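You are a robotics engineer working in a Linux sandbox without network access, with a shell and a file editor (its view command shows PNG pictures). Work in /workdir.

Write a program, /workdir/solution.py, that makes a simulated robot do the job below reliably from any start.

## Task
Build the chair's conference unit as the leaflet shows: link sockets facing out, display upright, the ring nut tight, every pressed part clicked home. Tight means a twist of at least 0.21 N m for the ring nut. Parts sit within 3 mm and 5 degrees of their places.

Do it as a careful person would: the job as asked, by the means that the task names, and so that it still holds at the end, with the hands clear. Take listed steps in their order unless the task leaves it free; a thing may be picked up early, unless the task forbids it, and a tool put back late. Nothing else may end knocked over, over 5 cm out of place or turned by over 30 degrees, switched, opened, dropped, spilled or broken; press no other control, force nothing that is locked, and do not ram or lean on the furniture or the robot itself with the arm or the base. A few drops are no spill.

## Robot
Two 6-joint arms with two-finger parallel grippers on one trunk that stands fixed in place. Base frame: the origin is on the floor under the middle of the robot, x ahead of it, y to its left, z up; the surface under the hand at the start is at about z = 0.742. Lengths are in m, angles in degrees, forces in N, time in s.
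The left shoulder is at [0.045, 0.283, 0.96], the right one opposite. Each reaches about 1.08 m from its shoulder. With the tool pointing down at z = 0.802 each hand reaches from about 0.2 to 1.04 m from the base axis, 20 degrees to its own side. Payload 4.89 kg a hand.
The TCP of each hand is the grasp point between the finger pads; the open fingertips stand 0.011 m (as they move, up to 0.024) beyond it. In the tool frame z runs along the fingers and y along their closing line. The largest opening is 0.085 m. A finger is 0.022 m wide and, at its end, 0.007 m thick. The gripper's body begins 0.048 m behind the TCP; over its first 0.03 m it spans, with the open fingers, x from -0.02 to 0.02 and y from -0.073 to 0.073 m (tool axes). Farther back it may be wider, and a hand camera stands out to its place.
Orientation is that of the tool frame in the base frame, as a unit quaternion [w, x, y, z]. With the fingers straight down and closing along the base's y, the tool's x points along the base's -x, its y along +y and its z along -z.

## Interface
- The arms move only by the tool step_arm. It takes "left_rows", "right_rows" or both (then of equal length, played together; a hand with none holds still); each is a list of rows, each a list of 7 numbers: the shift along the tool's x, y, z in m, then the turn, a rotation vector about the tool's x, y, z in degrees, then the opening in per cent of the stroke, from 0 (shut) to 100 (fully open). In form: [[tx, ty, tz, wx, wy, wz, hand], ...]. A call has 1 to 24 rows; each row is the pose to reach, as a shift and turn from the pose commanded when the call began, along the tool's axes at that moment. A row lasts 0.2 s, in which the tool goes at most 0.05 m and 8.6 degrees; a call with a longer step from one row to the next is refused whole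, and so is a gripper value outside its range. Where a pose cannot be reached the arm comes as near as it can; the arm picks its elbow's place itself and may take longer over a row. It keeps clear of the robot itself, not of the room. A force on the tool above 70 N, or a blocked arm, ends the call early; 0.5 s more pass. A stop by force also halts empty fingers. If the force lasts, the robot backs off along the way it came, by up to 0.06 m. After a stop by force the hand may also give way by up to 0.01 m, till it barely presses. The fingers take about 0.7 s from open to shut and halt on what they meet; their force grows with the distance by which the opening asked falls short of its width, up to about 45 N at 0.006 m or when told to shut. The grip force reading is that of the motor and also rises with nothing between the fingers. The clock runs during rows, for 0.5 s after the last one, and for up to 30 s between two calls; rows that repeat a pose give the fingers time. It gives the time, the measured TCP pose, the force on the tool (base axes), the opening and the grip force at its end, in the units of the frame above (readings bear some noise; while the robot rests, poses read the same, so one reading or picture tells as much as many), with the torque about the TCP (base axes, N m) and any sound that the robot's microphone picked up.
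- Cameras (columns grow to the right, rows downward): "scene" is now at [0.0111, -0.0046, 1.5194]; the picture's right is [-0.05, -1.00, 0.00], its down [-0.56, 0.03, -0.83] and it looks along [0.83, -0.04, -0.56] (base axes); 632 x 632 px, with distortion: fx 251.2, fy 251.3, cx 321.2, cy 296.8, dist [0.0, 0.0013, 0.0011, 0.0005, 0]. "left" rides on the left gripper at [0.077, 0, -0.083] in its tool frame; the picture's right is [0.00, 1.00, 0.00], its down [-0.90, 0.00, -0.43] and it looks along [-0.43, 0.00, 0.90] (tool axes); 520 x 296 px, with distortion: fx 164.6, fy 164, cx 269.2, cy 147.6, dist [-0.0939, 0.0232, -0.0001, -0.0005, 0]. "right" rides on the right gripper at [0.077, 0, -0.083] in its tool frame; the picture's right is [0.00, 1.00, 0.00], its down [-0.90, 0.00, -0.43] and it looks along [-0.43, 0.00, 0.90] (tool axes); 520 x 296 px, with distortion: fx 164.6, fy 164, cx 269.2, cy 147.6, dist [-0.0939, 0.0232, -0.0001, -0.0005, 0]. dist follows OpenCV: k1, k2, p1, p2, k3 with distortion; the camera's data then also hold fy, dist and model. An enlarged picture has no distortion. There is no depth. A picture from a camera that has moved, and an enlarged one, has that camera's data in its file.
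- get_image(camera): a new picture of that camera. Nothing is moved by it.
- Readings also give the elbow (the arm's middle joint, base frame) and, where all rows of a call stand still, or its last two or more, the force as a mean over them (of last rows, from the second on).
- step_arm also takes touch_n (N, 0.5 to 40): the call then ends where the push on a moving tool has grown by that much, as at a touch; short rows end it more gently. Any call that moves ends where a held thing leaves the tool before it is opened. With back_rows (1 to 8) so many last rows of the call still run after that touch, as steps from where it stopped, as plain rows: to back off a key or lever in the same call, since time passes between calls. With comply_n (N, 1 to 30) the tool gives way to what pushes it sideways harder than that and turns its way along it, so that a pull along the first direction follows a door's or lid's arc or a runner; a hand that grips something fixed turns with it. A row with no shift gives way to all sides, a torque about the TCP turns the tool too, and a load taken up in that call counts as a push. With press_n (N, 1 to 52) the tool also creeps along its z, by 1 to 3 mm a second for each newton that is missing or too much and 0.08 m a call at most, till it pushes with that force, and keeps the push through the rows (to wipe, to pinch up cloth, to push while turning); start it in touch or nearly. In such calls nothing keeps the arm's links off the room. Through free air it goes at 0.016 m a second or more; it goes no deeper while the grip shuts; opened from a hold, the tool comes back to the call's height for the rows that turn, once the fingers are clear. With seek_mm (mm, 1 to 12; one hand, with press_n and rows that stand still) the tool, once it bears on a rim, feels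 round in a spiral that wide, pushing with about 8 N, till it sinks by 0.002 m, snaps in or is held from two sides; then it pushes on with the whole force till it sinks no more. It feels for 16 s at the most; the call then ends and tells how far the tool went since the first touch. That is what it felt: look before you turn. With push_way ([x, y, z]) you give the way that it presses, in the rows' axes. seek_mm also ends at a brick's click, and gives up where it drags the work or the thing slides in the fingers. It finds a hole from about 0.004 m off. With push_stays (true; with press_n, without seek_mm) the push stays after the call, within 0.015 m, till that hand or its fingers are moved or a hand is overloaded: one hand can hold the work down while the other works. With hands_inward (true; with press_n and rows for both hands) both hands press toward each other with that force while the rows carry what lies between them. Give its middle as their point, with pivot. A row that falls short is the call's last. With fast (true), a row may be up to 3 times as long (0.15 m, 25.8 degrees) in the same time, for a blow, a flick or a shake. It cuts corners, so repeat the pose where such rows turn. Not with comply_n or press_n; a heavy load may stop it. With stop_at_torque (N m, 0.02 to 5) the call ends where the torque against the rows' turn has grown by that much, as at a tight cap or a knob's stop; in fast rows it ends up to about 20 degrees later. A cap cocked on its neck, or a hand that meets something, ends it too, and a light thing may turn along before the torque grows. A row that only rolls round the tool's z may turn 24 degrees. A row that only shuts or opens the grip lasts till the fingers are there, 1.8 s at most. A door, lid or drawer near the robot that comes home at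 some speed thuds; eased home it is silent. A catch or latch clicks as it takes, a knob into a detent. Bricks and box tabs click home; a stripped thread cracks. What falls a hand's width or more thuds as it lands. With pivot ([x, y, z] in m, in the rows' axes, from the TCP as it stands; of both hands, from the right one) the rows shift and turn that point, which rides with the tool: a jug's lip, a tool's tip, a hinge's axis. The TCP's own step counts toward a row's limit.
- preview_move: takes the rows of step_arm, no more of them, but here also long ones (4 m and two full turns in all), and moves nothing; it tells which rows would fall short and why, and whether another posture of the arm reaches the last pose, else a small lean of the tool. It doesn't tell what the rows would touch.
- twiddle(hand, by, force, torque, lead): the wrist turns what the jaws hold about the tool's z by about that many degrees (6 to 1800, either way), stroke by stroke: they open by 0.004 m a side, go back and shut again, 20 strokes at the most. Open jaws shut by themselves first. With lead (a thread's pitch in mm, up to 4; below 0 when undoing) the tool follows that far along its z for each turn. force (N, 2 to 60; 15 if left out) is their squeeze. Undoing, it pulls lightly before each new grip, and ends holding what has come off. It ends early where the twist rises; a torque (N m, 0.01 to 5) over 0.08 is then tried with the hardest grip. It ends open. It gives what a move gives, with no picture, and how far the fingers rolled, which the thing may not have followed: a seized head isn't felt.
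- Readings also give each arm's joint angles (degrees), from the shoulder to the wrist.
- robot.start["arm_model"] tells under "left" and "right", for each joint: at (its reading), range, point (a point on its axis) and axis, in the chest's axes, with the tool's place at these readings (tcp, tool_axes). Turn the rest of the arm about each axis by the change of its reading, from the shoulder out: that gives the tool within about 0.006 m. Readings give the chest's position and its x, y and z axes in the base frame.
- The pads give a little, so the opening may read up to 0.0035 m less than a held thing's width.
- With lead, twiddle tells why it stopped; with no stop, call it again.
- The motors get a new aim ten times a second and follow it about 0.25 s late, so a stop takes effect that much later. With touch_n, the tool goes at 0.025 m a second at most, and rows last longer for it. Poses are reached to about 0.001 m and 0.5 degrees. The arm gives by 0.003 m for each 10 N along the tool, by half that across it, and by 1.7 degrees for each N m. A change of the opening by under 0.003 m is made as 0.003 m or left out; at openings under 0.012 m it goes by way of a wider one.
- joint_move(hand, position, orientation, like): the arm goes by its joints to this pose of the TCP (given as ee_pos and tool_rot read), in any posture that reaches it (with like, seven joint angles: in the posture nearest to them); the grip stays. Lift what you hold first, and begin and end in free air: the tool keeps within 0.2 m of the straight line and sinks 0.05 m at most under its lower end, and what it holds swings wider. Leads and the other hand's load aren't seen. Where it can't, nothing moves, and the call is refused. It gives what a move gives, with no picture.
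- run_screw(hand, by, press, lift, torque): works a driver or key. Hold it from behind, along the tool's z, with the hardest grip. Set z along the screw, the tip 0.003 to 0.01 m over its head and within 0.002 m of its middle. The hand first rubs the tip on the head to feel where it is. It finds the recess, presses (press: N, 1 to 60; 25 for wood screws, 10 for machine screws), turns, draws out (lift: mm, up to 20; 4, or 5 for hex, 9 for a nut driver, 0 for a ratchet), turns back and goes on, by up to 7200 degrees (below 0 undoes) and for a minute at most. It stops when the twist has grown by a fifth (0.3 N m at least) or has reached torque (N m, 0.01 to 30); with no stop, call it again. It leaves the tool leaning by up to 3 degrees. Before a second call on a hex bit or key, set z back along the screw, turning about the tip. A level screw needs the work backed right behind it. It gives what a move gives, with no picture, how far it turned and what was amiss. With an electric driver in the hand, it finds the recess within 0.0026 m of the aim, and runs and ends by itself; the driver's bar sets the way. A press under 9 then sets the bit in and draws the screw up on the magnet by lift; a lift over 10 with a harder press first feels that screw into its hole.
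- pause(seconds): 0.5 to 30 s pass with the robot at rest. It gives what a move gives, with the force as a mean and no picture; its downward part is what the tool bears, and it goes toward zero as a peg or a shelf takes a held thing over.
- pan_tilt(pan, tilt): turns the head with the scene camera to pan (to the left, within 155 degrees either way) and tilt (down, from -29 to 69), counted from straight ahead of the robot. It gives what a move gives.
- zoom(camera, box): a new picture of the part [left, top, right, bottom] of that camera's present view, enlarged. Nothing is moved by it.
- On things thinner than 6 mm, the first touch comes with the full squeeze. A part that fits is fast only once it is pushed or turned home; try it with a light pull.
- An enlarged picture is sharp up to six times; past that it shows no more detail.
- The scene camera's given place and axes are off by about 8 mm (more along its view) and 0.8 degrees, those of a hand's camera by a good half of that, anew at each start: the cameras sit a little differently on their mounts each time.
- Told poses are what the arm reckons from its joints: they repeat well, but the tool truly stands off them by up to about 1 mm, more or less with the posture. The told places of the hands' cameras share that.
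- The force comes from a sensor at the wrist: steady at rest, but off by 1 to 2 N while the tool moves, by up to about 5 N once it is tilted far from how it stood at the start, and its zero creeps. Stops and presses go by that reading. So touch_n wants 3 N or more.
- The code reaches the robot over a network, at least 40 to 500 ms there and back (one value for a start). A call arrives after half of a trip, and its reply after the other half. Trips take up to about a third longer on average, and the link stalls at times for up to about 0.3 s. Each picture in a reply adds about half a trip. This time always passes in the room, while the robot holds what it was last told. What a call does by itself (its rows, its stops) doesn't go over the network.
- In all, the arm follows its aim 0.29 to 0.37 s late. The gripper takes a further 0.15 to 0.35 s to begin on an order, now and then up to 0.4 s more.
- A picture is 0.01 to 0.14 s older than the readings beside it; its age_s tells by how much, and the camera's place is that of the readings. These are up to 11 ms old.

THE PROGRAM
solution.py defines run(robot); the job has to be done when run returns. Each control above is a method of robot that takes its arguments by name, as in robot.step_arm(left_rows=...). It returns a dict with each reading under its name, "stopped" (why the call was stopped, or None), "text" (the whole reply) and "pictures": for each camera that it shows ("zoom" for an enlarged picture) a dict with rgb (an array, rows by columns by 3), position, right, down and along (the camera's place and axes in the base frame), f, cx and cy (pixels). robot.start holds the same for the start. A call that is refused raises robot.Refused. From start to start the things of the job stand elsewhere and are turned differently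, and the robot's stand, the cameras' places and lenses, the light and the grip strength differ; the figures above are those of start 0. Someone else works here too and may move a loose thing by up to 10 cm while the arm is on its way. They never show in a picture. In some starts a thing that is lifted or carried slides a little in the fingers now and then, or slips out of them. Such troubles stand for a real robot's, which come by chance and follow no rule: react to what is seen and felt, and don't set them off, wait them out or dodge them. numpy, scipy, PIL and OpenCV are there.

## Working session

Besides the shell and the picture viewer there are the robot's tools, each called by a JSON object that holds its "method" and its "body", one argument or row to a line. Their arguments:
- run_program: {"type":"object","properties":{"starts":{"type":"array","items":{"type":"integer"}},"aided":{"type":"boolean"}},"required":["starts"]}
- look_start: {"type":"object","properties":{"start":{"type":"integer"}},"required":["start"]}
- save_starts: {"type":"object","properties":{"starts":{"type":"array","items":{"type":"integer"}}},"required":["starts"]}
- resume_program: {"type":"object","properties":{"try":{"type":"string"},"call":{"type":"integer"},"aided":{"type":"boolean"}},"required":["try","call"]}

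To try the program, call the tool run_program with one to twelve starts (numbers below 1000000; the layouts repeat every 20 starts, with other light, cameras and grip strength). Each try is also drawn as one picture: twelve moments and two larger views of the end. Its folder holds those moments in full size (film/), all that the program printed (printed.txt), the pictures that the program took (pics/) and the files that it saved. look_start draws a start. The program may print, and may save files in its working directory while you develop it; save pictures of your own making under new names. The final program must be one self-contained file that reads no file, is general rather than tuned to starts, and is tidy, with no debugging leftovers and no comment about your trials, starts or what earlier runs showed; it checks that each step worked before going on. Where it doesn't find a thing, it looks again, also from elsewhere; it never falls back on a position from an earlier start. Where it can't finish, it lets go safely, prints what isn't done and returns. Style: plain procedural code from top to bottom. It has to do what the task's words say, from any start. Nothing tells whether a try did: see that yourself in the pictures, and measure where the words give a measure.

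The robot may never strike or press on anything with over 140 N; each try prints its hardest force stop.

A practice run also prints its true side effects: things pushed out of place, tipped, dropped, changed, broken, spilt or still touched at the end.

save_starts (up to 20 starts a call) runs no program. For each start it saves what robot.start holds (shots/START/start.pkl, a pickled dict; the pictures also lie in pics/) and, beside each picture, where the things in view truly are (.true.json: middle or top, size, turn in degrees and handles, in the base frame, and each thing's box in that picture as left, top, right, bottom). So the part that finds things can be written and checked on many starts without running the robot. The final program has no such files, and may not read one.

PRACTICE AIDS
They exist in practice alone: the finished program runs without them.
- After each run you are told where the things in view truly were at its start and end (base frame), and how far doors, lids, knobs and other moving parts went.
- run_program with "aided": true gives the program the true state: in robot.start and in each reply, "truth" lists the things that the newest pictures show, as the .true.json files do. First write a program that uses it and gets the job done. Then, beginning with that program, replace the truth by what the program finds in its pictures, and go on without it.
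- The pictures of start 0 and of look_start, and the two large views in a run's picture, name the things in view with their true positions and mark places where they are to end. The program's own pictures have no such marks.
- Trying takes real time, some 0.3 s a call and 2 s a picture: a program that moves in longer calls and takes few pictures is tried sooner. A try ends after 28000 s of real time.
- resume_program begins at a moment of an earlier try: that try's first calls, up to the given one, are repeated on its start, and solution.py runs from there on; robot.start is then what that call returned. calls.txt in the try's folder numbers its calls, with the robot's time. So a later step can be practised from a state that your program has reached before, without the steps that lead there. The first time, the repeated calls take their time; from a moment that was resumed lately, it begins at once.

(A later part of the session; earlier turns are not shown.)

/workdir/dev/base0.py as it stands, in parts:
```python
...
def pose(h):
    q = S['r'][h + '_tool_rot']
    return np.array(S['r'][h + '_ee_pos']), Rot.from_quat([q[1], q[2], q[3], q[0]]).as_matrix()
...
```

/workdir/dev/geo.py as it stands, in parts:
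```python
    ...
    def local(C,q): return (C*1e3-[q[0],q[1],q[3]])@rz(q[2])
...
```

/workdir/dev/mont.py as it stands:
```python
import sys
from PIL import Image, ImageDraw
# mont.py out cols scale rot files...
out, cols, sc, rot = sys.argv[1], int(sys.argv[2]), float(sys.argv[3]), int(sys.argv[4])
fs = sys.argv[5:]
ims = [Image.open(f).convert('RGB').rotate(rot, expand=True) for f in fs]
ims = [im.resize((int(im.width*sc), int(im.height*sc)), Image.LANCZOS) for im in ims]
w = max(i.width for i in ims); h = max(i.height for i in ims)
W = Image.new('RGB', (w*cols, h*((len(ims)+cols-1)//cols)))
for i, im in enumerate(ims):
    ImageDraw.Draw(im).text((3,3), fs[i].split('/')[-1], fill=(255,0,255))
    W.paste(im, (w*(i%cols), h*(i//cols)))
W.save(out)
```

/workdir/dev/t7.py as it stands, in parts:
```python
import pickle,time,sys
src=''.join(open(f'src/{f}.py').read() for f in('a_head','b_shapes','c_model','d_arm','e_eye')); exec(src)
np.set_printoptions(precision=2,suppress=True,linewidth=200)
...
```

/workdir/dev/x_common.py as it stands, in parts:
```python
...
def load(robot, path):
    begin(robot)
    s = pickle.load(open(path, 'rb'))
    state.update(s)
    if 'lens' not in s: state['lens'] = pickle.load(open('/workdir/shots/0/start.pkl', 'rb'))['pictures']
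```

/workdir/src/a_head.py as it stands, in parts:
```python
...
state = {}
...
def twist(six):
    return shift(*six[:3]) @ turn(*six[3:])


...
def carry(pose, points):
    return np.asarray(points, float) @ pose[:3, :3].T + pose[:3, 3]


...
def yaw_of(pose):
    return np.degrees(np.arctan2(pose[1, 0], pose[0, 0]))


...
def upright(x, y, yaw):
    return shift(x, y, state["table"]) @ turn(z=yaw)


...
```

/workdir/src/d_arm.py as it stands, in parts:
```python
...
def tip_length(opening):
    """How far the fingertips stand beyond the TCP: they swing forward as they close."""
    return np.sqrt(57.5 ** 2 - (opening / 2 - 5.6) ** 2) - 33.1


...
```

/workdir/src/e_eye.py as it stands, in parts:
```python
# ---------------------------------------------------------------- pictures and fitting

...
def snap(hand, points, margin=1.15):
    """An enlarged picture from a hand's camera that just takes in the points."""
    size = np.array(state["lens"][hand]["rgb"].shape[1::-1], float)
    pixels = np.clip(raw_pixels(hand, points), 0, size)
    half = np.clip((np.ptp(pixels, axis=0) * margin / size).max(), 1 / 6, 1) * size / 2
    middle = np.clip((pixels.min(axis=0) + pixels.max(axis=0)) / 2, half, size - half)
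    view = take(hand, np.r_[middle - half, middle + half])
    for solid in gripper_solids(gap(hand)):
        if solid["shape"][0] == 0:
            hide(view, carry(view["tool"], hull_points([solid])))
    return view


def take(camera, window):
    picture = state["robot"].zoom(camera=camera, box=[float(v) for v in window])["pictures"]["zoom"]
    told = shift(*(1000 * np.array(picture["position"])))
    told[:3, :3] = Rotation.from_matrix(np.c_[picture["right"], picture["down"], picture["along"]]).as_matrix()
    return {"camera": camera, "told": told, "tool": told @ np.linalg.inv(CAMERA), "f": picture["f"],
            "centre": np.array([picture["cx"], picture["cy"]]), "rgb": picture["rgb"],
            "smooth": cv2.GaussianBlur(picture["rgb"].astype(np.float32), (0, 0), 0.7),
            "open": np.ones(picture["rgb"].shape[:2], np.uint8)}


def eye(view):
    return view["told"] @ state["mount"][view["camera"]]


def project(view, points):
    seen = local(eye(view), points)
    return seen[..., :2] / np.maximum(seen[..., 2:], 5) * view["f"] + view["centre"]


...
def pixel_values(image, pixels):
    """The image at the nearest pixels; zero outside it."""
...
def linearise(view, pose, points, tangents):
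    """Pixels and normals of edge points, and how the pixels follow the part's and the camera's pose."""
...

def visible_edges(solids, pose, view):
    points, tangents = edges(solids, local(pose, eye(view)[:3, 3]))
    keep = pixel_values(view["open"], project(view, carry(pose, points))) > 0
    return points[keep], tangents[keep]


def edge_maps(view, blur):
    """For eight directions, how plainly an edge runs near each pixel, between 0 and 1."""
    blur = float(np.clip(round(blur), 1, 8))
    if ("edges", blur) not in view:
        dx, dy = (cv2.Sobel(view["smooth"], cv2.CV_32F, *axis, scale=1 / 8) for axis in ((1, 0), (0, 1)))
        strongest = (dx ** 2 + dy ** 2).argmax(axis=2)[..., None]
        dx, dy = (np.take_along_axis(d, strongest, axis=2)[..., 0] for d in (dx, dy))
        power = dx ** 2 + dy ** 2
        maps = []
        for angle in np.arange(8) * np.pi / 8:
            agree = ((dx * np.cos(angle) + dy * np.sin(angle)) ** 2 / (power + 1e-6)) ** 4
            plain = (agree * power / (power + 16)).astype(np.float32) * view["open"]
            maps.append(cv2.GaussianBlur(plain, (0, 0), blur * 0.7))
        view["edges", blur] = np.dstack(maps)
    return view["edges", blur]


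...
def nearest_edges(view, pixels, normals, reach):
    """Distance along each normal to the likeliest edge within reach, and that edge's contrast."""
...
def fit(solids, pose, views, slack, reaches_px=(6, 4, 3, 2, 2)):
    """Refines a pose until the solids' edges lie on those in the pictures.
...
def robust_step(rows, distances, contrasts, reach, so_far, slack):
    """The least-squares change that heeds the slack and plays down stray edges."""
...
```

View /workdir/pics/m.png

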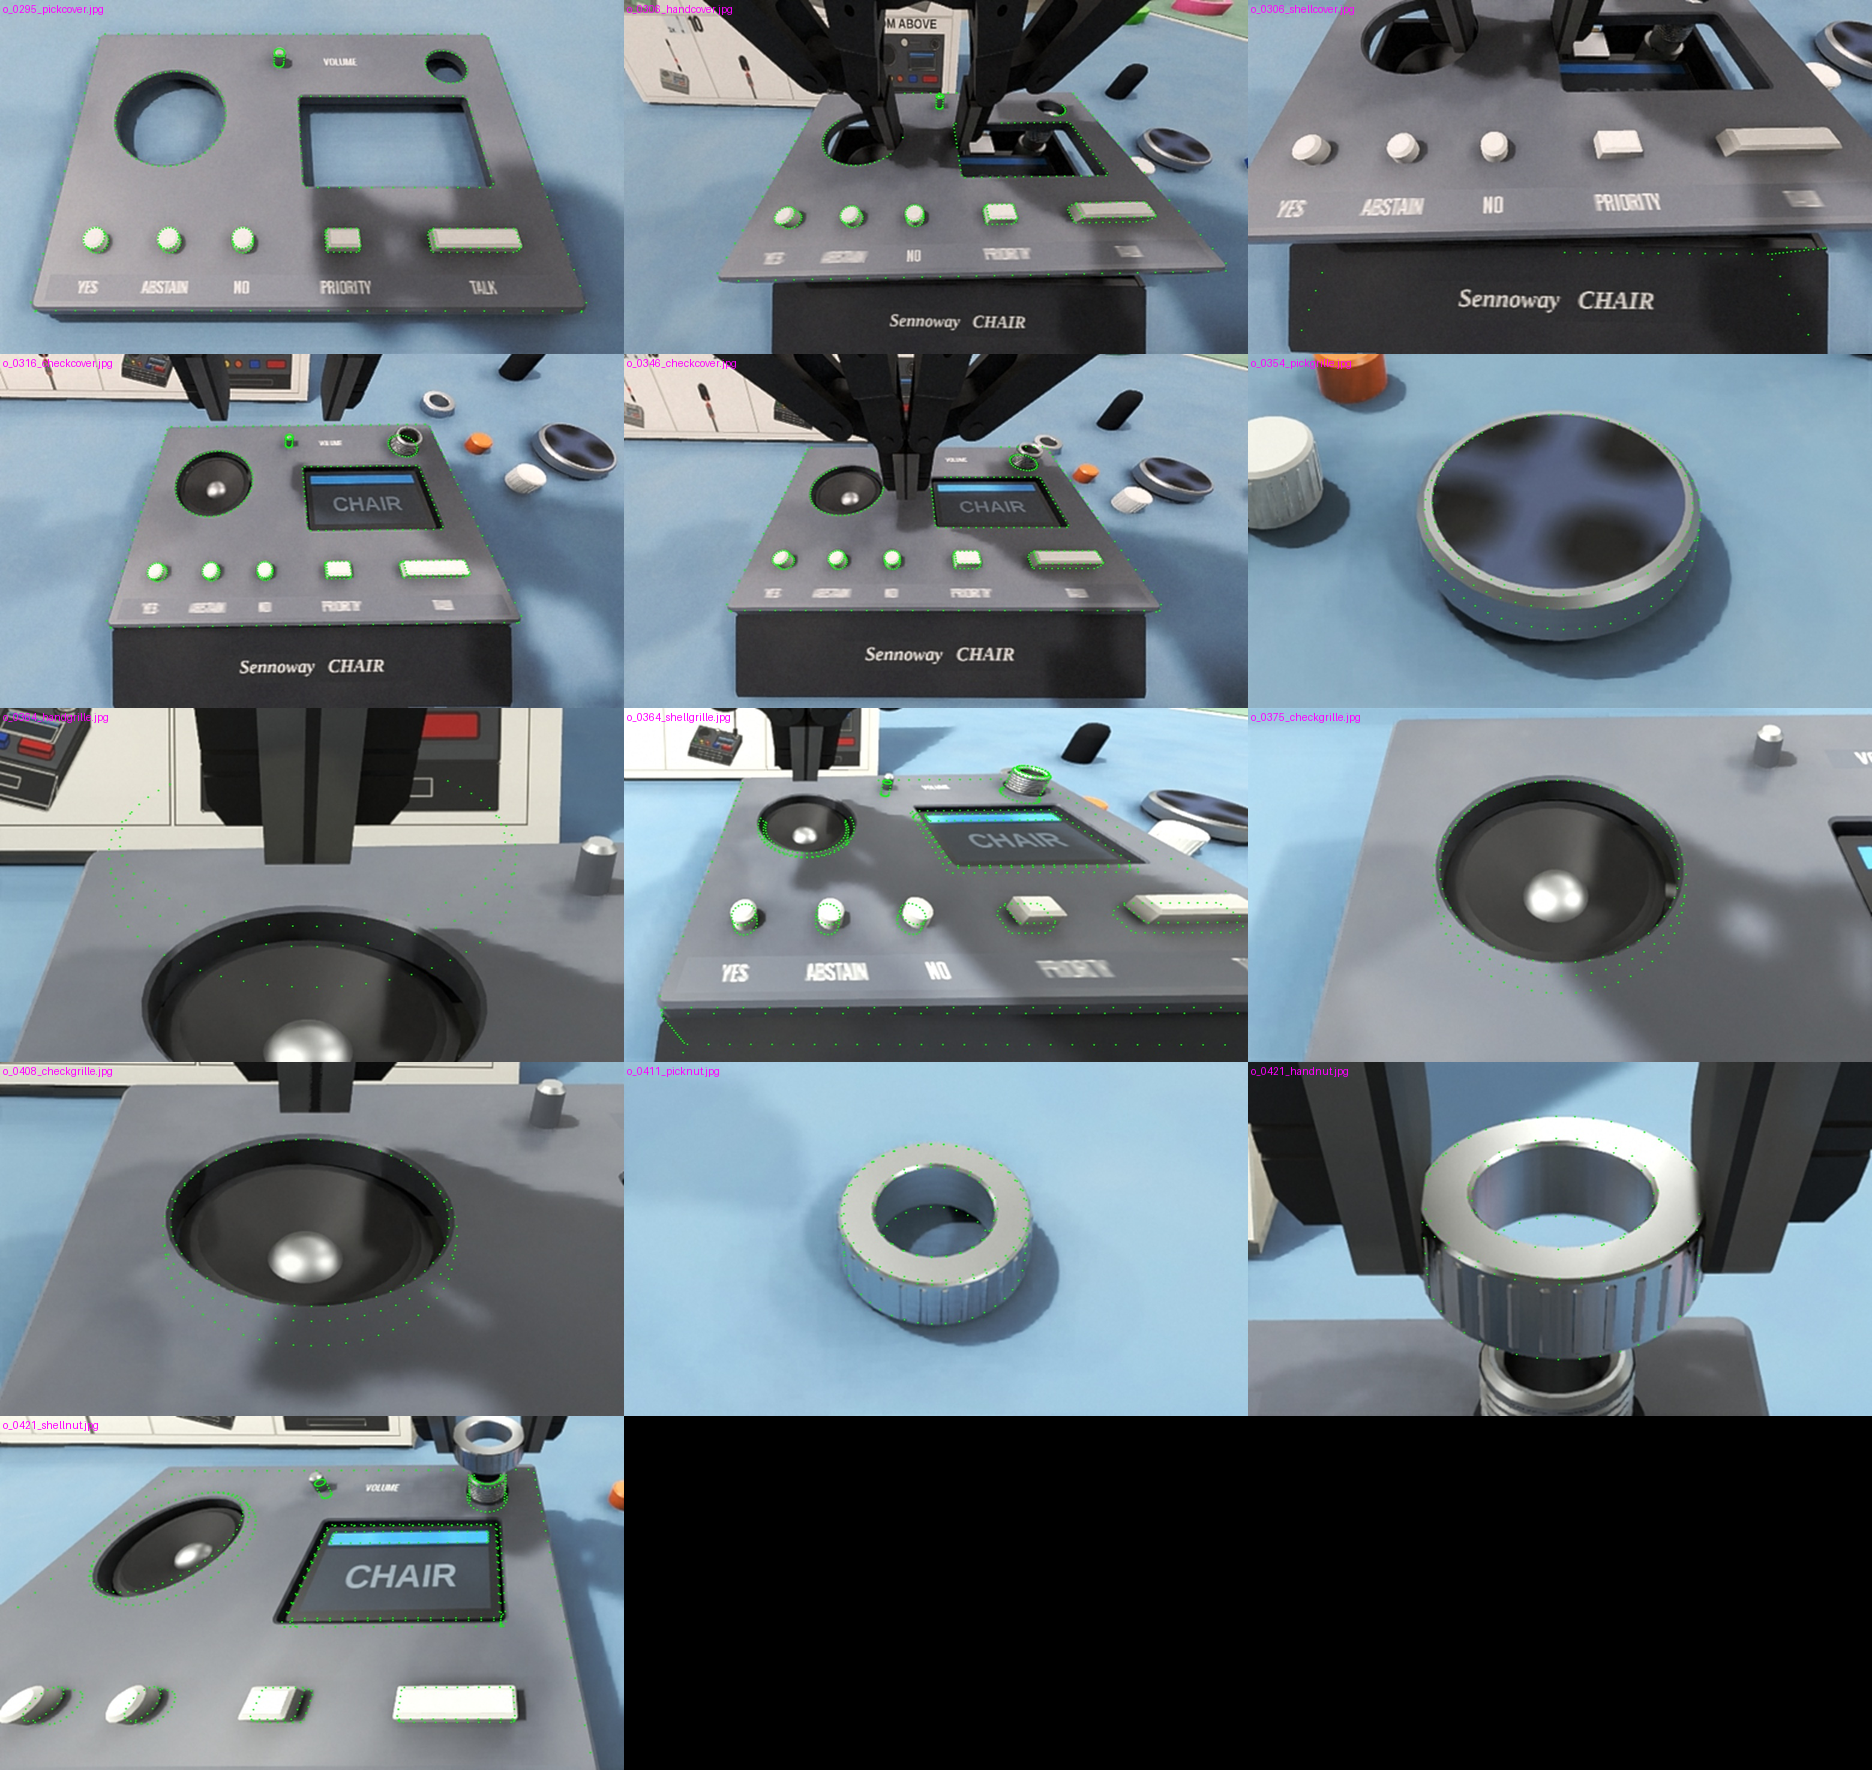

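```bash
cd /workdir; ls runs/008_start0/pics | head -50 | tr '\n' ' '; cat runs/008_start0/pics/$(ls runs/008_start0/pics | grep json | head -1); python3 dev/mont.py pics/m.png 2 1.4 0 runs/002_start0/pics/00[1-4]_zoom.png
```

```text
162_zoom.json 162_zoom.png 222_zoom.json 222_zoom.png 229_zoom.json 229_zoom.png 230_zoom.json 230_zoom.png 236_zoom.json 236_zoom.png 237_zoom.json 237_zoom.png 264_zoom.json 264_zoom.png 265_zoom.json 265_zoom.png 268_zoom.json 268_zoom.png 276_zoom.json 276_zoom.png 277_zoom.json 277_zoom.png 282_zoom.json 282_zoom.png 283_zoom.json 283_zoom.png 314_zoom.json 314_zoom.png 315_zoom.json 315_zoom.png 317_zoom.json 317_zoom.png 324_zoom.json 324_zoom.png 326_zoom.json 326_zoom.png {"position": [0.7623, 0.0184, 0.8834], "right": [0.4209, 0.9072, -0.0007], "down": [0.7386, -0.3423, 0.5808], "along": [0.5265, -0.2449, -0.8141], "f": 515.3, "cx": 258.4, "cy": 112.2, "age_s": 0.048}
```

View /workdir/pics/m.png

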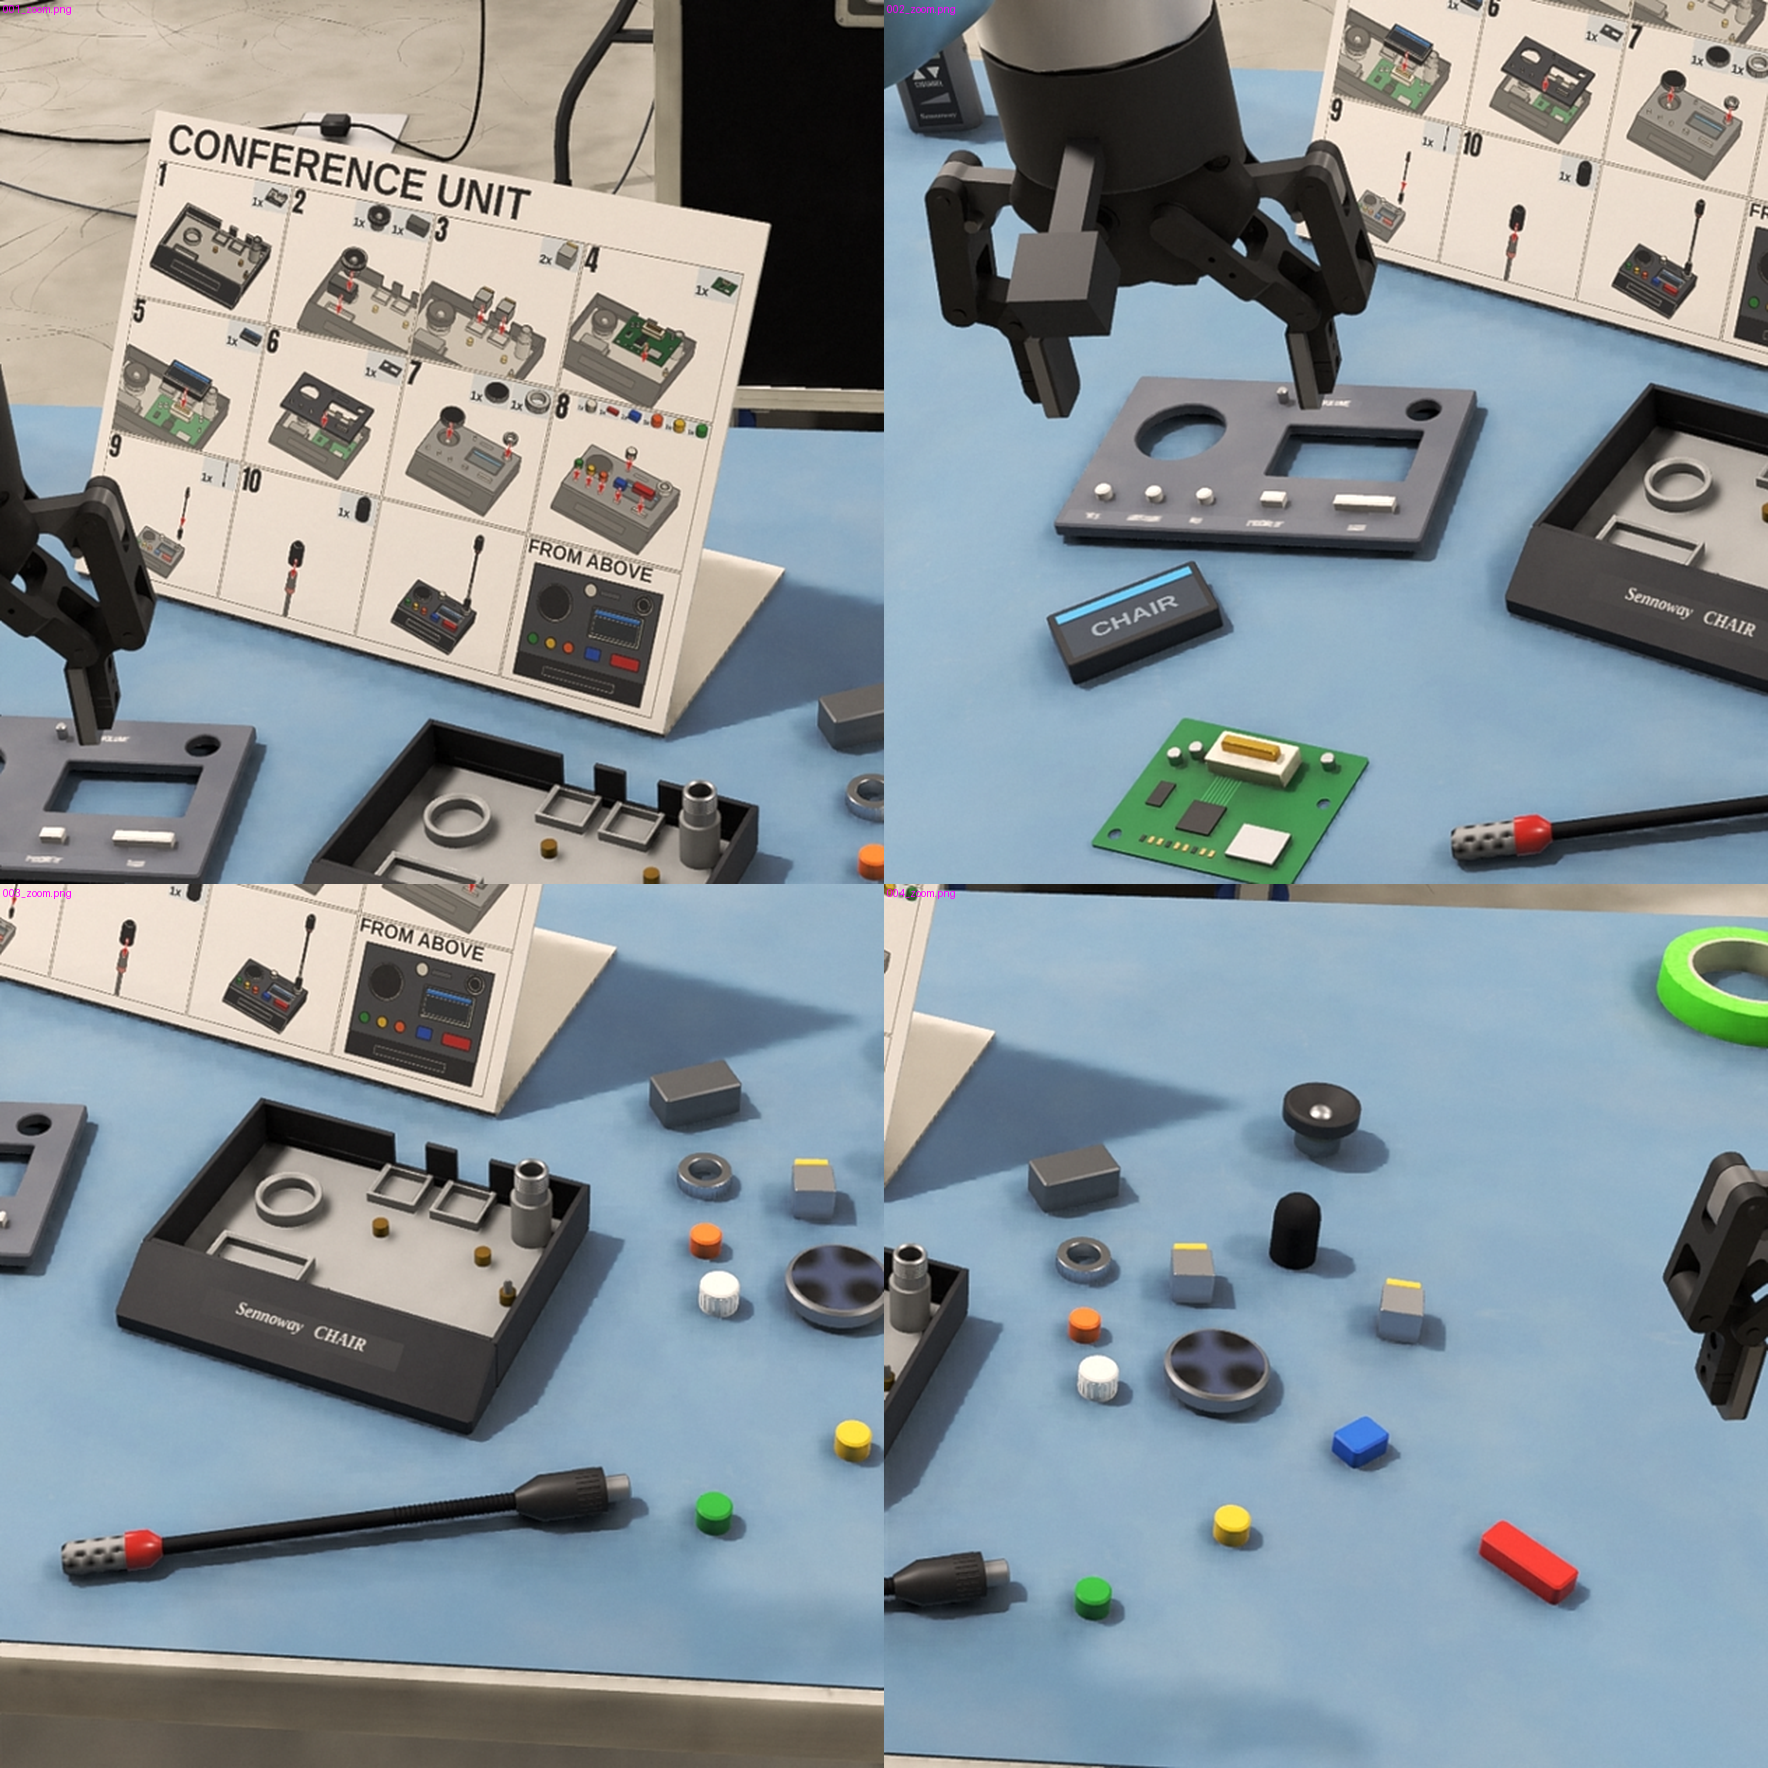

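```bash
cd /workdir; cat > dev/off.py <<'E'
# offline helpers
import json, pickle, glob, sys
exec(''.join(open('/workdir/src/%s.py' % n).read() for n in ('a_head', 'b_shapes', 'c_model', 'd_arm', 'e_eye')))
np.set_printoptions(precision=2, suppress=True, linewidth=200)
def loadview(path, camera):
    j = json.load(open(path.replace('.png', '.json')))
    j['rgb'] = cv2.imread(path)[:, :, ::-1].copy()
    return mkview(j, camera)
def mkview(j, camera):
    class R:
        def zoom(self, **k): return {'pictures': {'zoom': j}}
    state['robot'] = R()
    return take(camera, [0, 0, 1, 1])
def draw(view, ptsets, k=2, flip=True):
    im = cv2.resize(view['rgb'], None, fx=k, fy=k, interpolation=cv2.INTER_CUBIC)
    for pts, col in zip(ptsets, ((0, 255, 0), (255, 0, 255), (255, 255, 0), (255, 0, 0)) * 9):
        for u, v in project(view, pts):
            if abs(u) < 5000 and abs(v) < 5000: cv2.circle(im, (int((u * k + (k - 1) / 2) * 16), int((v * k + (k - 1) / 2) * 16)), 16, col, -1, cv2.LINE_AA, 4)
    return im[::-1, ::-1, ::-1] if flip else im[:, :, ::-1]
def sheet(ims, cols, path='/workdir/pics/m.png'):
    h, w = max(i.shape[0] for i in ims), max(i.shape[1] for i in ims)
    W = np.zeros((h * ((len(ims) + cols - 1) // cols), w * cols, 3), np.uint8)
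    for n, i in enumerate(ims): W[h * (n // cols):h * (n // cols) + i.shape[0], w * (n % cols):w * (n % cols) + i.shape[1]] = i
    cv2.imwrite(path, W)
E
cat > dev/t8.py <<'E'
exec(open('/workdir/dev/off.py').read())
state.update(pickle.load(open('runs/006_start0/state_222.pkl','rb')))
ims=[]
for n,g,h in ((324,29.6,'right'),(276,0,'right'),(236,42,'left'),(282,60,'right')):
    v=loadview('runs/008_start0/pics/%d_zoom.png'%n,h)
    v['rgb']=(255*(v['rgb']/255.)**0.5).astype(np.uint8)
    t=tip_length(g)
    P=[[x,s*(g/2+y),t] for s in(-1,1) for y in (0,7) for x in np.linspace(-11,11,12)]+[[11,s*(g/2+y),t-z] for s in(-1,1) for y in (0,7) for z in range(0,38,2)]
    ims.append(draw(v,[carry(v['tool'],P)],1.7))
sheet(ims,2)
E
python3 dev/t8.py
```

```text
(no output)
```

View /workdir/pics/m.png

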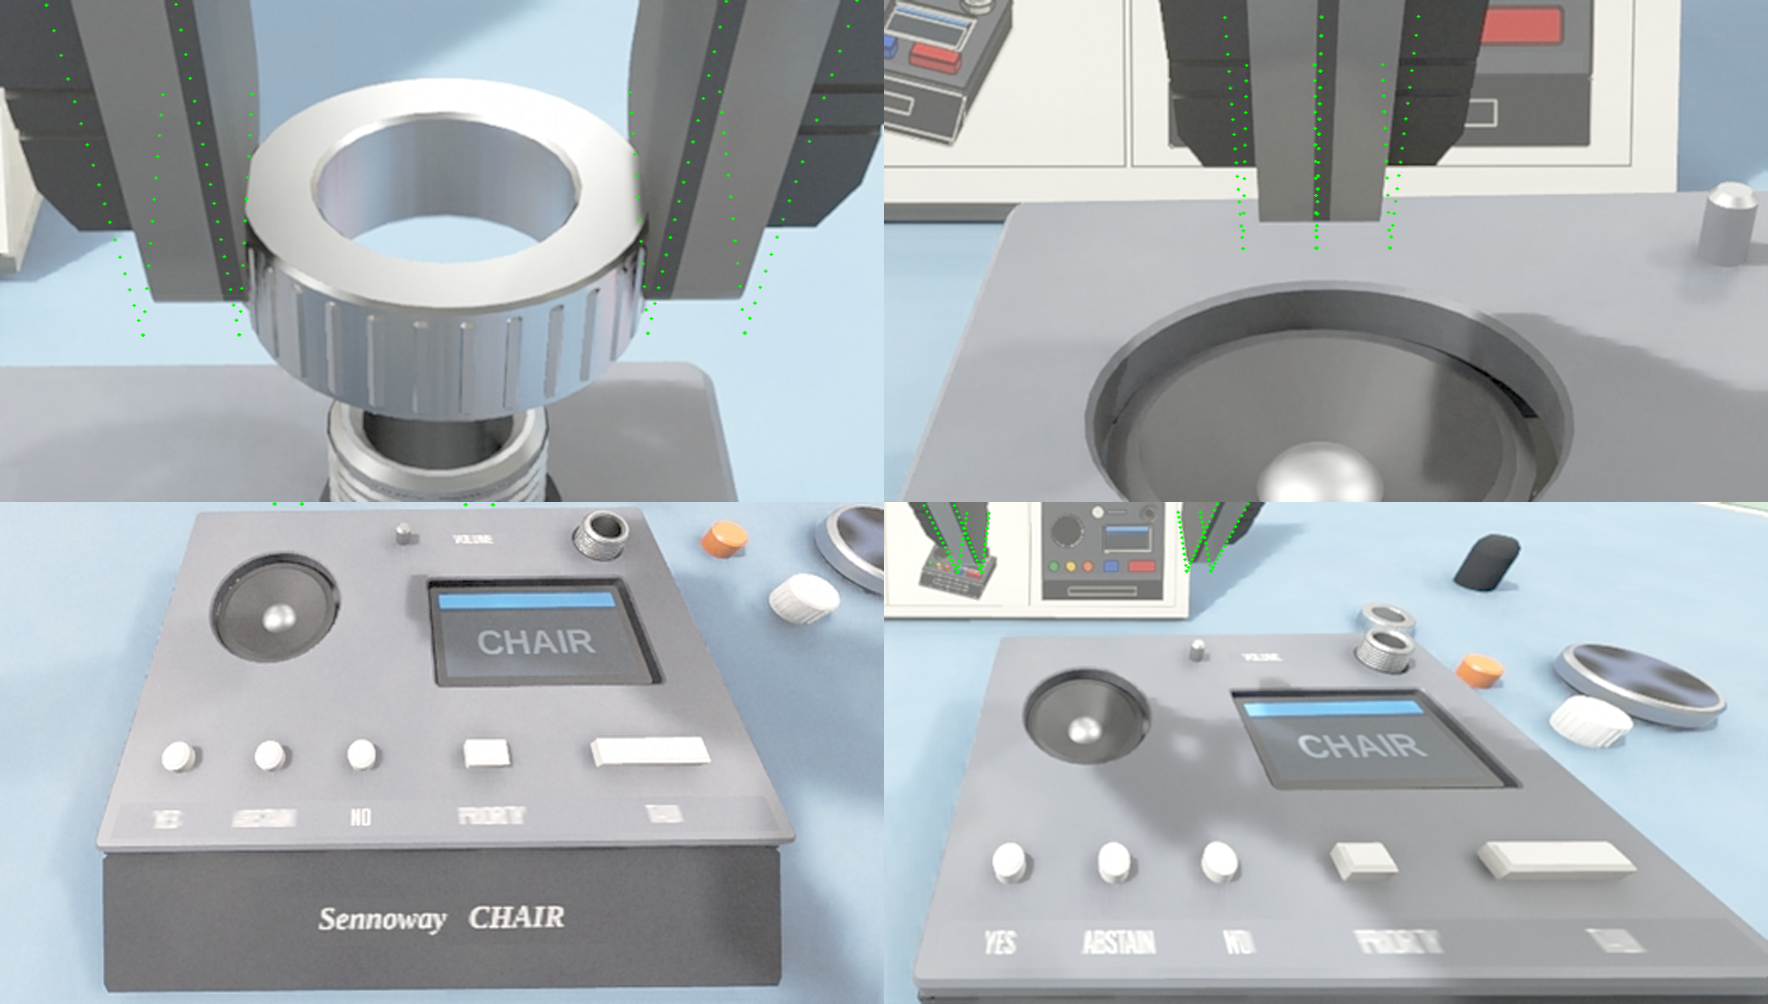

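```bash
cd /workdir; mkdir -p old; cp -r src old/src1; cat > src/b_shapes.py <<'E'
# ---------------------------------------------------------------- the parts

def box(x, y, wide, deep, corner=0.0):
    return x, y, wide, deep, corner


def disc(x, y, across):
    return x, y, across, across, across / 2


def shrunk(shape, by):
    x, y, wide, deep, corner = shape
    return x, y, wide - 2 * by, deep - 2 * by, max(corner - by, 0)


def loft(levels, holes=(), faint=()):
    """A solid through shapes at rising heights; at the faint heights no edge shows in pictures."""
    return {"z": np.array([z for z, _ in levels], float), "shapes": np.array([shape for _, shape in levels], float),
            "shown": [z not in faint for z, _ in levels], "holes": holes}


def slab(low, high, shape, bevel=0.0, holes=(), faint=()):
    top = [(high - abs(bevel), shape), (high, shrunk(shape, bevel))] if bevel else [(high, shape)]
    return loft([(low, shape)] + top, holes, faint)


def turned(profile, holes=(), faint=()):
    return loft([(z, disc(0, 0, across)) for z, across in profile], holes, faint)


def frame(x, y, wide, deep):
    return slab(6, 11.6, box(x, y, wide + 5, deep + 5), holes=[slab(6, 11.6, box(x, y, wide, deep))])


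SHAPES = {
    "shell": [loft([(0, box(0, -17, 200, 164)), (6, box(0, -17, 200, 164)), (33, box(0, 0, 200, 130))],
                   [slab(6, 33, box(0, 0, 192, 122))] + [slab(12, 33, box(x, 63, 23, 6), faint=(12, 33)) for x in (-6, 32)],
                   faint=(6,)),
              slab(6, 13.6, disc(-58, 16, 36), holes=[slab(6, 13.6, disc(-58, 16, 29))]),
              frame(-52, -38, 50.8, 27.2), frame(-6, 49.4, 23.2, 23.2), frame(32, 49.4, 23.2, 23.2),
              *[slab(6, 13, disc(x, y, 8.8)) for x, y in ((-2, 15), (58, 15), (82, -49), (-2, -49), (82, -8))],
              slab(6, 33.5, disc(74, 44, 22)),
              slab(33.5, 53, disc(74, 44, 17.5), 1.2, [slab(35, 53, disc(74, 44, 12.4), faint=(35,))], faint=(33.5,))],
    "driver": [turned([(0, 27), (12, 27), (22, 45), (30, 45)], [turned([(24, 12), (30, 42)], faint=(24,))], faint=(12,))],
    "ballast": [loft([(0, box(0, 0, 46, 24, 0.5)), (1, box(0, 0, 48, 26, 1.5)), (21, box(0, 0, 48, 26, 1.5)),
                      (22, box(0, 0, 46, 24, 0.5))])],
    "socket": [slab(0, 21, box(0, 0, 22, 22), 0.5), slab(7, 20, box(0, 13.5, 18, 5))],
    "board": [slab(0, 2, box(0, 0, 100, 80, 2), 0, [slab(0, 2, disc(x, y, 6), faint=(0,)) for x, y in ((-42, -32), (42, 9))],
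                   faint=(0,)),
              slab(2, 11.1, box(0, 21, 40, 18)), slab(11.1, 17.3, box(0, 21, 28, 6), 0.7),
              slab(2, 3, box(-8, -14, 17.4, 17.4), faint=(2,)), slab(2, 3, box(-34, -6, 8.4, 14.3), faint=(2,)),
              slab(2, 4.5, box(26, -22, 23.6, 17.4)),
              *[slab(2, 8, disc(x, y, 6)) for x, y in ((-30, 20), (-38, 14), (34, 30))]],
    "display": [slab(0, 14, box(0, 0, 76, 42, 2), 0.6), slab(14, 14.02, box(0, 14, 68, 6), faint=(14,))],
    "cover": [slab(8, 12, box(0, 0, 200, 130, 2), faint=(8,),
                   holes=[slab(0, 12, shape, faint=(0,)) for shape in (disc(-58, 16, 50.2), box(40, 4, 79.2, 45.2, 1), disc(74, 44, 20))]),
              *[slab(12, 17.6, disc(x, -41, 7.8)) for x in (-80, -52, -24)],
              slab(12, 17.6, box(14, -41, 12.2, 7.2)), slab(12, 17.6, box(64, -41, 32, 7.2)),
              slab(12, 20.5, disc(-8, 46, 4.8))],
    "grille": [turned([(0, 48), (7, 48)], faint=(7,)), slab(7, 14, disc(0, 0, 53.3), 1.6)],
    "nut": [slab(0, 10, disc(0, 0, 29.8), 0.5, [slab(0, 10, disc(0, 0, 18.6), -0.5)])],
    "knob": [slab(0, 15, disc(0, 0, 19.8), 1.1)],
    "red key": [slab(0, 12, box(0, 0, 44, 18, 2), 1.2)],
    "blue key": [slab(0, 12, box(0, 0, 23.8, 18, 2), 1.2)],
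    "orange key": [slab(0, 12, disc(0, 0, 16.7), 1.2)],
    "yellow key": [slab(0, 12, disc(0, 0, 16.7), 1.2)],
    "green key": [slab(0, 12, disc(0, 0, 16.7), 1.2)],
    "gooseneck": [turned([(0, 9), (1, 11), (12, 11)], faint=(12,)), turned([(12, 20), (36, 20), (50, 9)], faint=(36, 50)),
                  turned([(50, 8), (220, 8), (228, 15), (236, 15)], faint=(50, 228)),
                  turned([(236, 14), (260, 14), (262, 10)], faint=(236, 260))],
    "foam": [turned([(0, 25), (29, 25), (33.6, 23.1), (37.5, 17.7), (40.1, 9.6), (41, 1)], faint=(29, 33.6, 37.5, 40.1, 41))],
}


E
cat > src/c_model.py <<'E'
# ---------------------------------------------------------------- outlines of solids

def outside(solid, points):
    """Signed distance from a solid's side wall, at each point's height."""
    x, y, wide, deep, corner = (np.interp(points[..., 2], solid["z"], column) if np.ptp(column) else column[0]
                                for column in solid["shapes"].T)
    dx = np.abs(points[..., 0] - x) - wide / 2 + corner
    dy = np.abs(points[..., 1] - y) - deep / 2 + corner
    return np.hypot(np.maximum(dx, 0), np.maximum(dy, 0)) + np.minimum(np.maximum(dx, dy), 0) - corner


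def depth_in(solid, points):
    """How deep points lie inside a solid; below zero it is about their distance from it."""
    z = points[..., 2]
    depth = np.minimum(-outside(solid, points), np.minimum(solid["z"][-1] - z, z - solid["z"][0]))
    for hole in solid["holes"]:
        depth = np.minimum(depth, np.maximum(outside(hole, points), hole["z"][0] - z - 1))
    return depth


def border(z, shape, angles):
    """The points of a shape's border at which it faces in the given directions."""
    x, y, wide, deep, corner = shape
    way = np.c_[np.cos(angles), np.sin(angles)]
    return np.c_[[x, y] + np.sign(way) * [wide / 2 - corner, deep / 2 - corner] + corner * way, np.full(len(way), z)]


def rim(z, shape):
    """Points and tangents along a shape's border."""
    x, y, wide, deep, corner = shape
    if max(wide, deep) < 2 * corner + 0.01:
        angles = np.linspace(0, 2 * np.pi, int(np.clip(1.5 * wide, 20, 60)), endpoint=False)
        return np.c_[border(z, shape, angles), -np.sin(angles), np.cos(angles), 0 * angles]
    found = []
    for nx, ny in ((1, 0), (0, 1), (-1, 0), (0, -1)):
        half = (deep if nx else wide) / 2 - corner - 0.7
        for along in np.linspace(-half, half, int(np.clip(3 * np.sqrt(abs(half)), 4, 30))):
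            found.append([x + nx * wide / 2 - ny * along, y + ny * deep / 2 + nx * along, z, -ny, nx, 0])
    return np.array(found)


def flanks(solid, eye):
    """Points and tangents on the lines where a solid's side wall turns away from the eye."""
    angles = np.radians(np.arange(1, 360, 2))
    round_about = np.c_[-np.sin(angles), np.cos(angles), 0 * angles]
    borders = [border(z, shape, angles) for z, shape in zip(solid["z"], solid["shapes"])]
    found = []
    for lower, upper in zip(borders, borders[1:]):
        facing = (np.cross(round_about, upper - lower) * (eye - lower)).sum(axis=1) > 0
        for i in np.flatnonzero(facing != np.roll(facing, 1)):
            length = np.linalg.norm(upper[i] - lower[i])
            way = (upper[i] - lower[i]) / length
            found += [[*(lower[i] + along * way), *way] for along in np.arange(1.5, length - 1, max(2, length / 30))]
    return np.array(found).reshape(-1, 6)


def edges(solids, eye):
    """Points and tangents on the edges of the solids, hidden or not."""
    found = []
    for solid in solids:
        lines = np.vstack([flanks(solid, eye)] + [rim(z, shape) for piece in (solid, *solid["holes"]) for z, shape, shown
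                                                  in zip(piece["z"], piece["shapes"], piece["shown"]) if shown])
        found.append(lines[depth_in(solid, lines[:, :3]) > -0.3])
    return np.vstack(found)


def in_sight(solids, points, eye):
    """Which points the eye sees past the solids, all in the solids' frame."""
    ray = eye - points
    ray /= np.linalg.norm(ray, axis=1, keepdims=True)
    path = points[:, None] + np.r_[0.3:3:0.4, 3:20:1.0, 20:90:2.0][:, None] * ray[:, None]
    seen = np.ones(len(points), bool)
    for solid in solids:
        corners = hull_points([solid])
        near = np.nonzero(((path > corners.min(axis=0) - 1) & (path < corners.max(axis=0) + 1)).all(axis=2))
        seen[near[0][depth_in(solid, path[near]) > 0.04]] = False
    return seen


def hull_points(solids):
    angles = np.radians(np.arange(7.5, 360, 15))
    return np.vstack([border(z, shape, angles) for solid in solids for z, shape in zip(solid["z"], solid["shapes"])])


def moved(solids, x, y, z):
    return [dict(solid, z=solid["z"] + z, shapes=solid["shapes"] + [x, y, 0, 0, 0], holes=moved(solid["holes"], x, y, z))
            for solid in solids]


E
python3 - <<'E'
s=open('/workdir/src/e_eye.py').read()
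a=s.index("def visible_edges"); b=s.index("def edge_maps")
s=s[:a]+'''def visible_edges(solids, pose, view):
    """Points and tangents, in the solids' frame, on the edges that the picture can show."""
    camera = eye(view)[:3, 3]
    lines = edges(solids, local(pose, camera))
    lines = lines[pixel_values(view["open"], project(view, carry(pose, lines[:, :3]))) > 0]
    for screen, place in [(solids, pose)] + view["screens"]:
        lines = lines[in_sight(screen, local(place, carry(pose, lines[:, :3])), local(place, camera))]
    return lines[:, :3], lines[:, 3:]


'''+s[b:]
s=s.replace('''np.uint8)}''','''np.uint8), "screens": []}''').replace('solid["shape"][0] == 0','solid["shapes"][0, 0] == 0').replace("turned","spun")
open('/workdir/src/e_eye.py','w').write(s)
E
cat >> dev/off.py <<'E'
def survey():
    P = pickle.load(open('/workdir/runs/005_start0/pics.pkl', 'rb'))
    state.update(pickle.load(open('/workdir/runs/006_start0/state_222.pkl', 'rb')))
    return P
def levels_fit(solids, pose, views, slack, reach=(4, 3, 2, 2), fixed=()):
    """per level dz and dr"""
    import copy
    solids = copy.deepcopy(solids)
    pieces = [(p, i) for s in solids for p in (s, *s['holes']) for i in range(len(p['z']))]
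    total = np.zeros(6 + 3 * len(pieces))
    for rc in reach:
        R, D, C = [], [], []
        for v in views:
            pts, tan = visible_edges(solids, pose, v)
            if len(pts) < 5: continue
            pix, nrm, bp, _ = linearise(v, pose, pts, tan)
            d, c = nearest_edges(v, pix, nrm, rc)
            row = np.einsum('ni,nij->nj', nrm, bp)
            ex = np.zeros((len(pts), 3 * len(pieces)))
            for k, (p, i) in enumerate(pieces):
                o = outside(p, pts)
                on = (np.abs(o) < 0.05) & (pts[:, 2] >= p['z'][0] - .01) & (pts[:, 2] <= p['z'][-1] + .01)
                w = np.interp(pts[:, 2], p['z'], np.eye(len(p['z']))[i]) * on
                n = np.c_[(outside(p, pts + [.01, 0, 0]) - o) / .01, (outside(p, pts + [0, .01, 0]) - o) / .01]
                sh = p['shapes'][i]; rnd = max(sh[2], sh[3]) < 2 * sh[4] + .01
                ex[:, 3 * k] = w * row[:, 2]
                if rnd: ex[:, 3 * k + 1] = w * (n * row[:, :2]).sum(1) / 2
                else:
                    ex[:, 3 * k + 1] = w * np.sign(pts[:, 0] - sh[0]) * row[:, 0] / 2; ex[:, 3 * k + 2] = w * np.sign(pts[:, 1] - sh[1]) * row[:, 1] / 2
            R.append(np.c_[row, ex]); D.append(d); C.append(c)
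        R, D, C = np.vstack(R), np.concatenate(D), np.concatenate(C)
        ch = robust_step(R, D, C, rc, total, np.r_[np.maximum(slack, 1e-4), np.full(3 * len(pieces), 1.5)])
        total += ch; pose = pose @ twist(ch[:6])
        for k, (p, i) in enumerate(pieces):
            sh = p['shapes'][i]; rnd = max(sh[2], sh[3]) < 2 * sh[4] + .01
            dz, a, b = ch[6 + 3 * k:9 + 3 * k]; p['z'][i] += dz
            sh += [0, 0, a, a, a / 2] if rnd else [0, 0, a, b, 0]
    last = None
    for k, (p, i) in enumerate(pieces):
        if p is not last: print('\n   ', p['shapes'][0, :2], end=' ')
        last = p
        print('(%.1f: %.1f %.1f n%d)' % (p['z'][i], *p['shapes'][i, 2:4], ((np.abs(R[:, 7 + 3 * k]) + np.abs(R[:, 8 + 3 * k]) > 0) & (np.abs(D) < 1.2)).sum()), end=' ')
    print('\n    share', np.mean((np.abs(D) < 1.2) & (C > 0)), pose[:3, 3], yaw_of(pose))
    return solids, pose
def show(solids, pose, views, k=1.2, gamma=0.7):
    return [draw(dict(v, rgb=(255 * (v['rgb'] / 255.) ** gamma).astype(np.uint8)), [carry(pose, visible_edges(solids, pose, v)[0])], k, v['camera'] != 'scene') for v in views]
E
cat > dev/t9.py <<'E'
exec(open('/workdir/dev/off.py').read())
P=survey()
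print([(i,p['tag']) for i,p in enumerate(P) if i>42])
V=lambda ids:[mkview(P[i],P[i]['hand']) for i in ids]
W=state['where']; W['foam']=upright(911,-284,0)
ims=[]
for n,ids in (('driver',(49,50,51)),('ballast',(43,44,45)),('nut',(52,53,54)),('grille',(55,56,57)),('foam',(70,71,72))):
    vs=V(ids); p=W[n]
    p,sh=fit(SHAPES[n],p,vs,[3,3,0,0,0,2],(8,6,4,3,2)); print(n,sh,end='')
    s,p=levels_fit(SHAPES[n],p,vs,[3,3,0,0,0,2],(6,5,4,3,2,2))
    ims+=show(s,p,vs)
sheet(ims,3)
E
python3 dev/t9.py
```

```text
[(43, 'steel ballast'), (44, 'steel ballast'), (45, 'steel ballast'), (46, 'link socket block'), (47, 'link socket block'), (48, 'link socket block'), (49, 'loudspeaker driver'), (50, 'loudspeaker driver'), (51, 'loudspeaker driver'), (52, 'ring nut'), (53, 'ring nut'), (54, 'ring nut'), (55, 'speaker grille'), (56, 'speaker grille'), (57, 'speaker grille'), (58, 'green vote key'), (59, 'green vote key'), (60, 'green vote key'), (61, 'blue priority key'), (62, 'blue priority key'), (63, 'blue priority key'), (64, 'red talk key'), (65, 'red talk key'), (66, 'red talk key'), (67, 'volume knob'), (68, 'volume knob'), (69, 'volume knob'), (70, 'foam'), (71, 'foam'), (72, 'foam'), (73, 'plug'), (74, 'plug'), (75, 'plug'), (76, 'head'), (77, 'head'), (78, 'head')]
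driver 0.29514563106796116
    [0. 0.] (0.6: 26.4 26.4 n15) (12.0: 27.0 27.0 n0) (22.3: 45.6 45.6 n69) (30.8: 45.5 45.5 n104) 
    [0. 0.] (24.0: 12.0 12.0 n0) (29.6: 41.8 41.8 n32) 
    share 0.4744186046511628 [1013.45 -320.34  742.  ] -76.99049606856033
ballast 0.5051282051282051
    [0. 0.] (0.2: 45.9 24.0 n9) (1.0: 47.3 25.8 n74) (21.1: 47.5 26.2 n109) (22.6: 45.4 23.7 n84) 
    share 0.6586666666666666 [ 975.02 -167.38  742.  ] -72.74827139635144
nut 0.4482758620689655
    [0. 0.] (0.3: 29.0 29.0 n61) (10.4: 29.5 29.5 n105) (10.6: 29.3 29.3 n92) 
    [0. 0.] (1.0: 19.1 19.1 n27) (9.5: 18.6 18.6 n0) (10.0: 19.6 19.6 n0) 
    share 0.6951456310679611 [ 908.08 -165.01  742.  ] -97.94587323279698
grille 0.3556085918854415
    [0. 0.] (0.0: 48.1 48.1 n10) (7.0: 48.0 48.0 n0) 
    [0. 0.] (6.0: 53.1 53.1 n24) (13.2: 52.3 52.3 n86) (14.8: 50.1 50.1 n112) 
    share 0.5503685503685504 [ 812.72 -223.73  742.  ] -91.96097222263698
foam 0.4267515923566879
    [0. 0.] (1.8: 25.9 25.9 n95) (29.2: 25.9 25.9 n62) (34.8: 24.2 24.2 n10) (38.7: 18.5 18.5 n2) (40.1: 9.6 9.6 n0) (41.0: 1.0 1.0 n0) 
    share 0.695364238410596 [ 911.48 -284.3   742.  ] -0.08359094752312801
```

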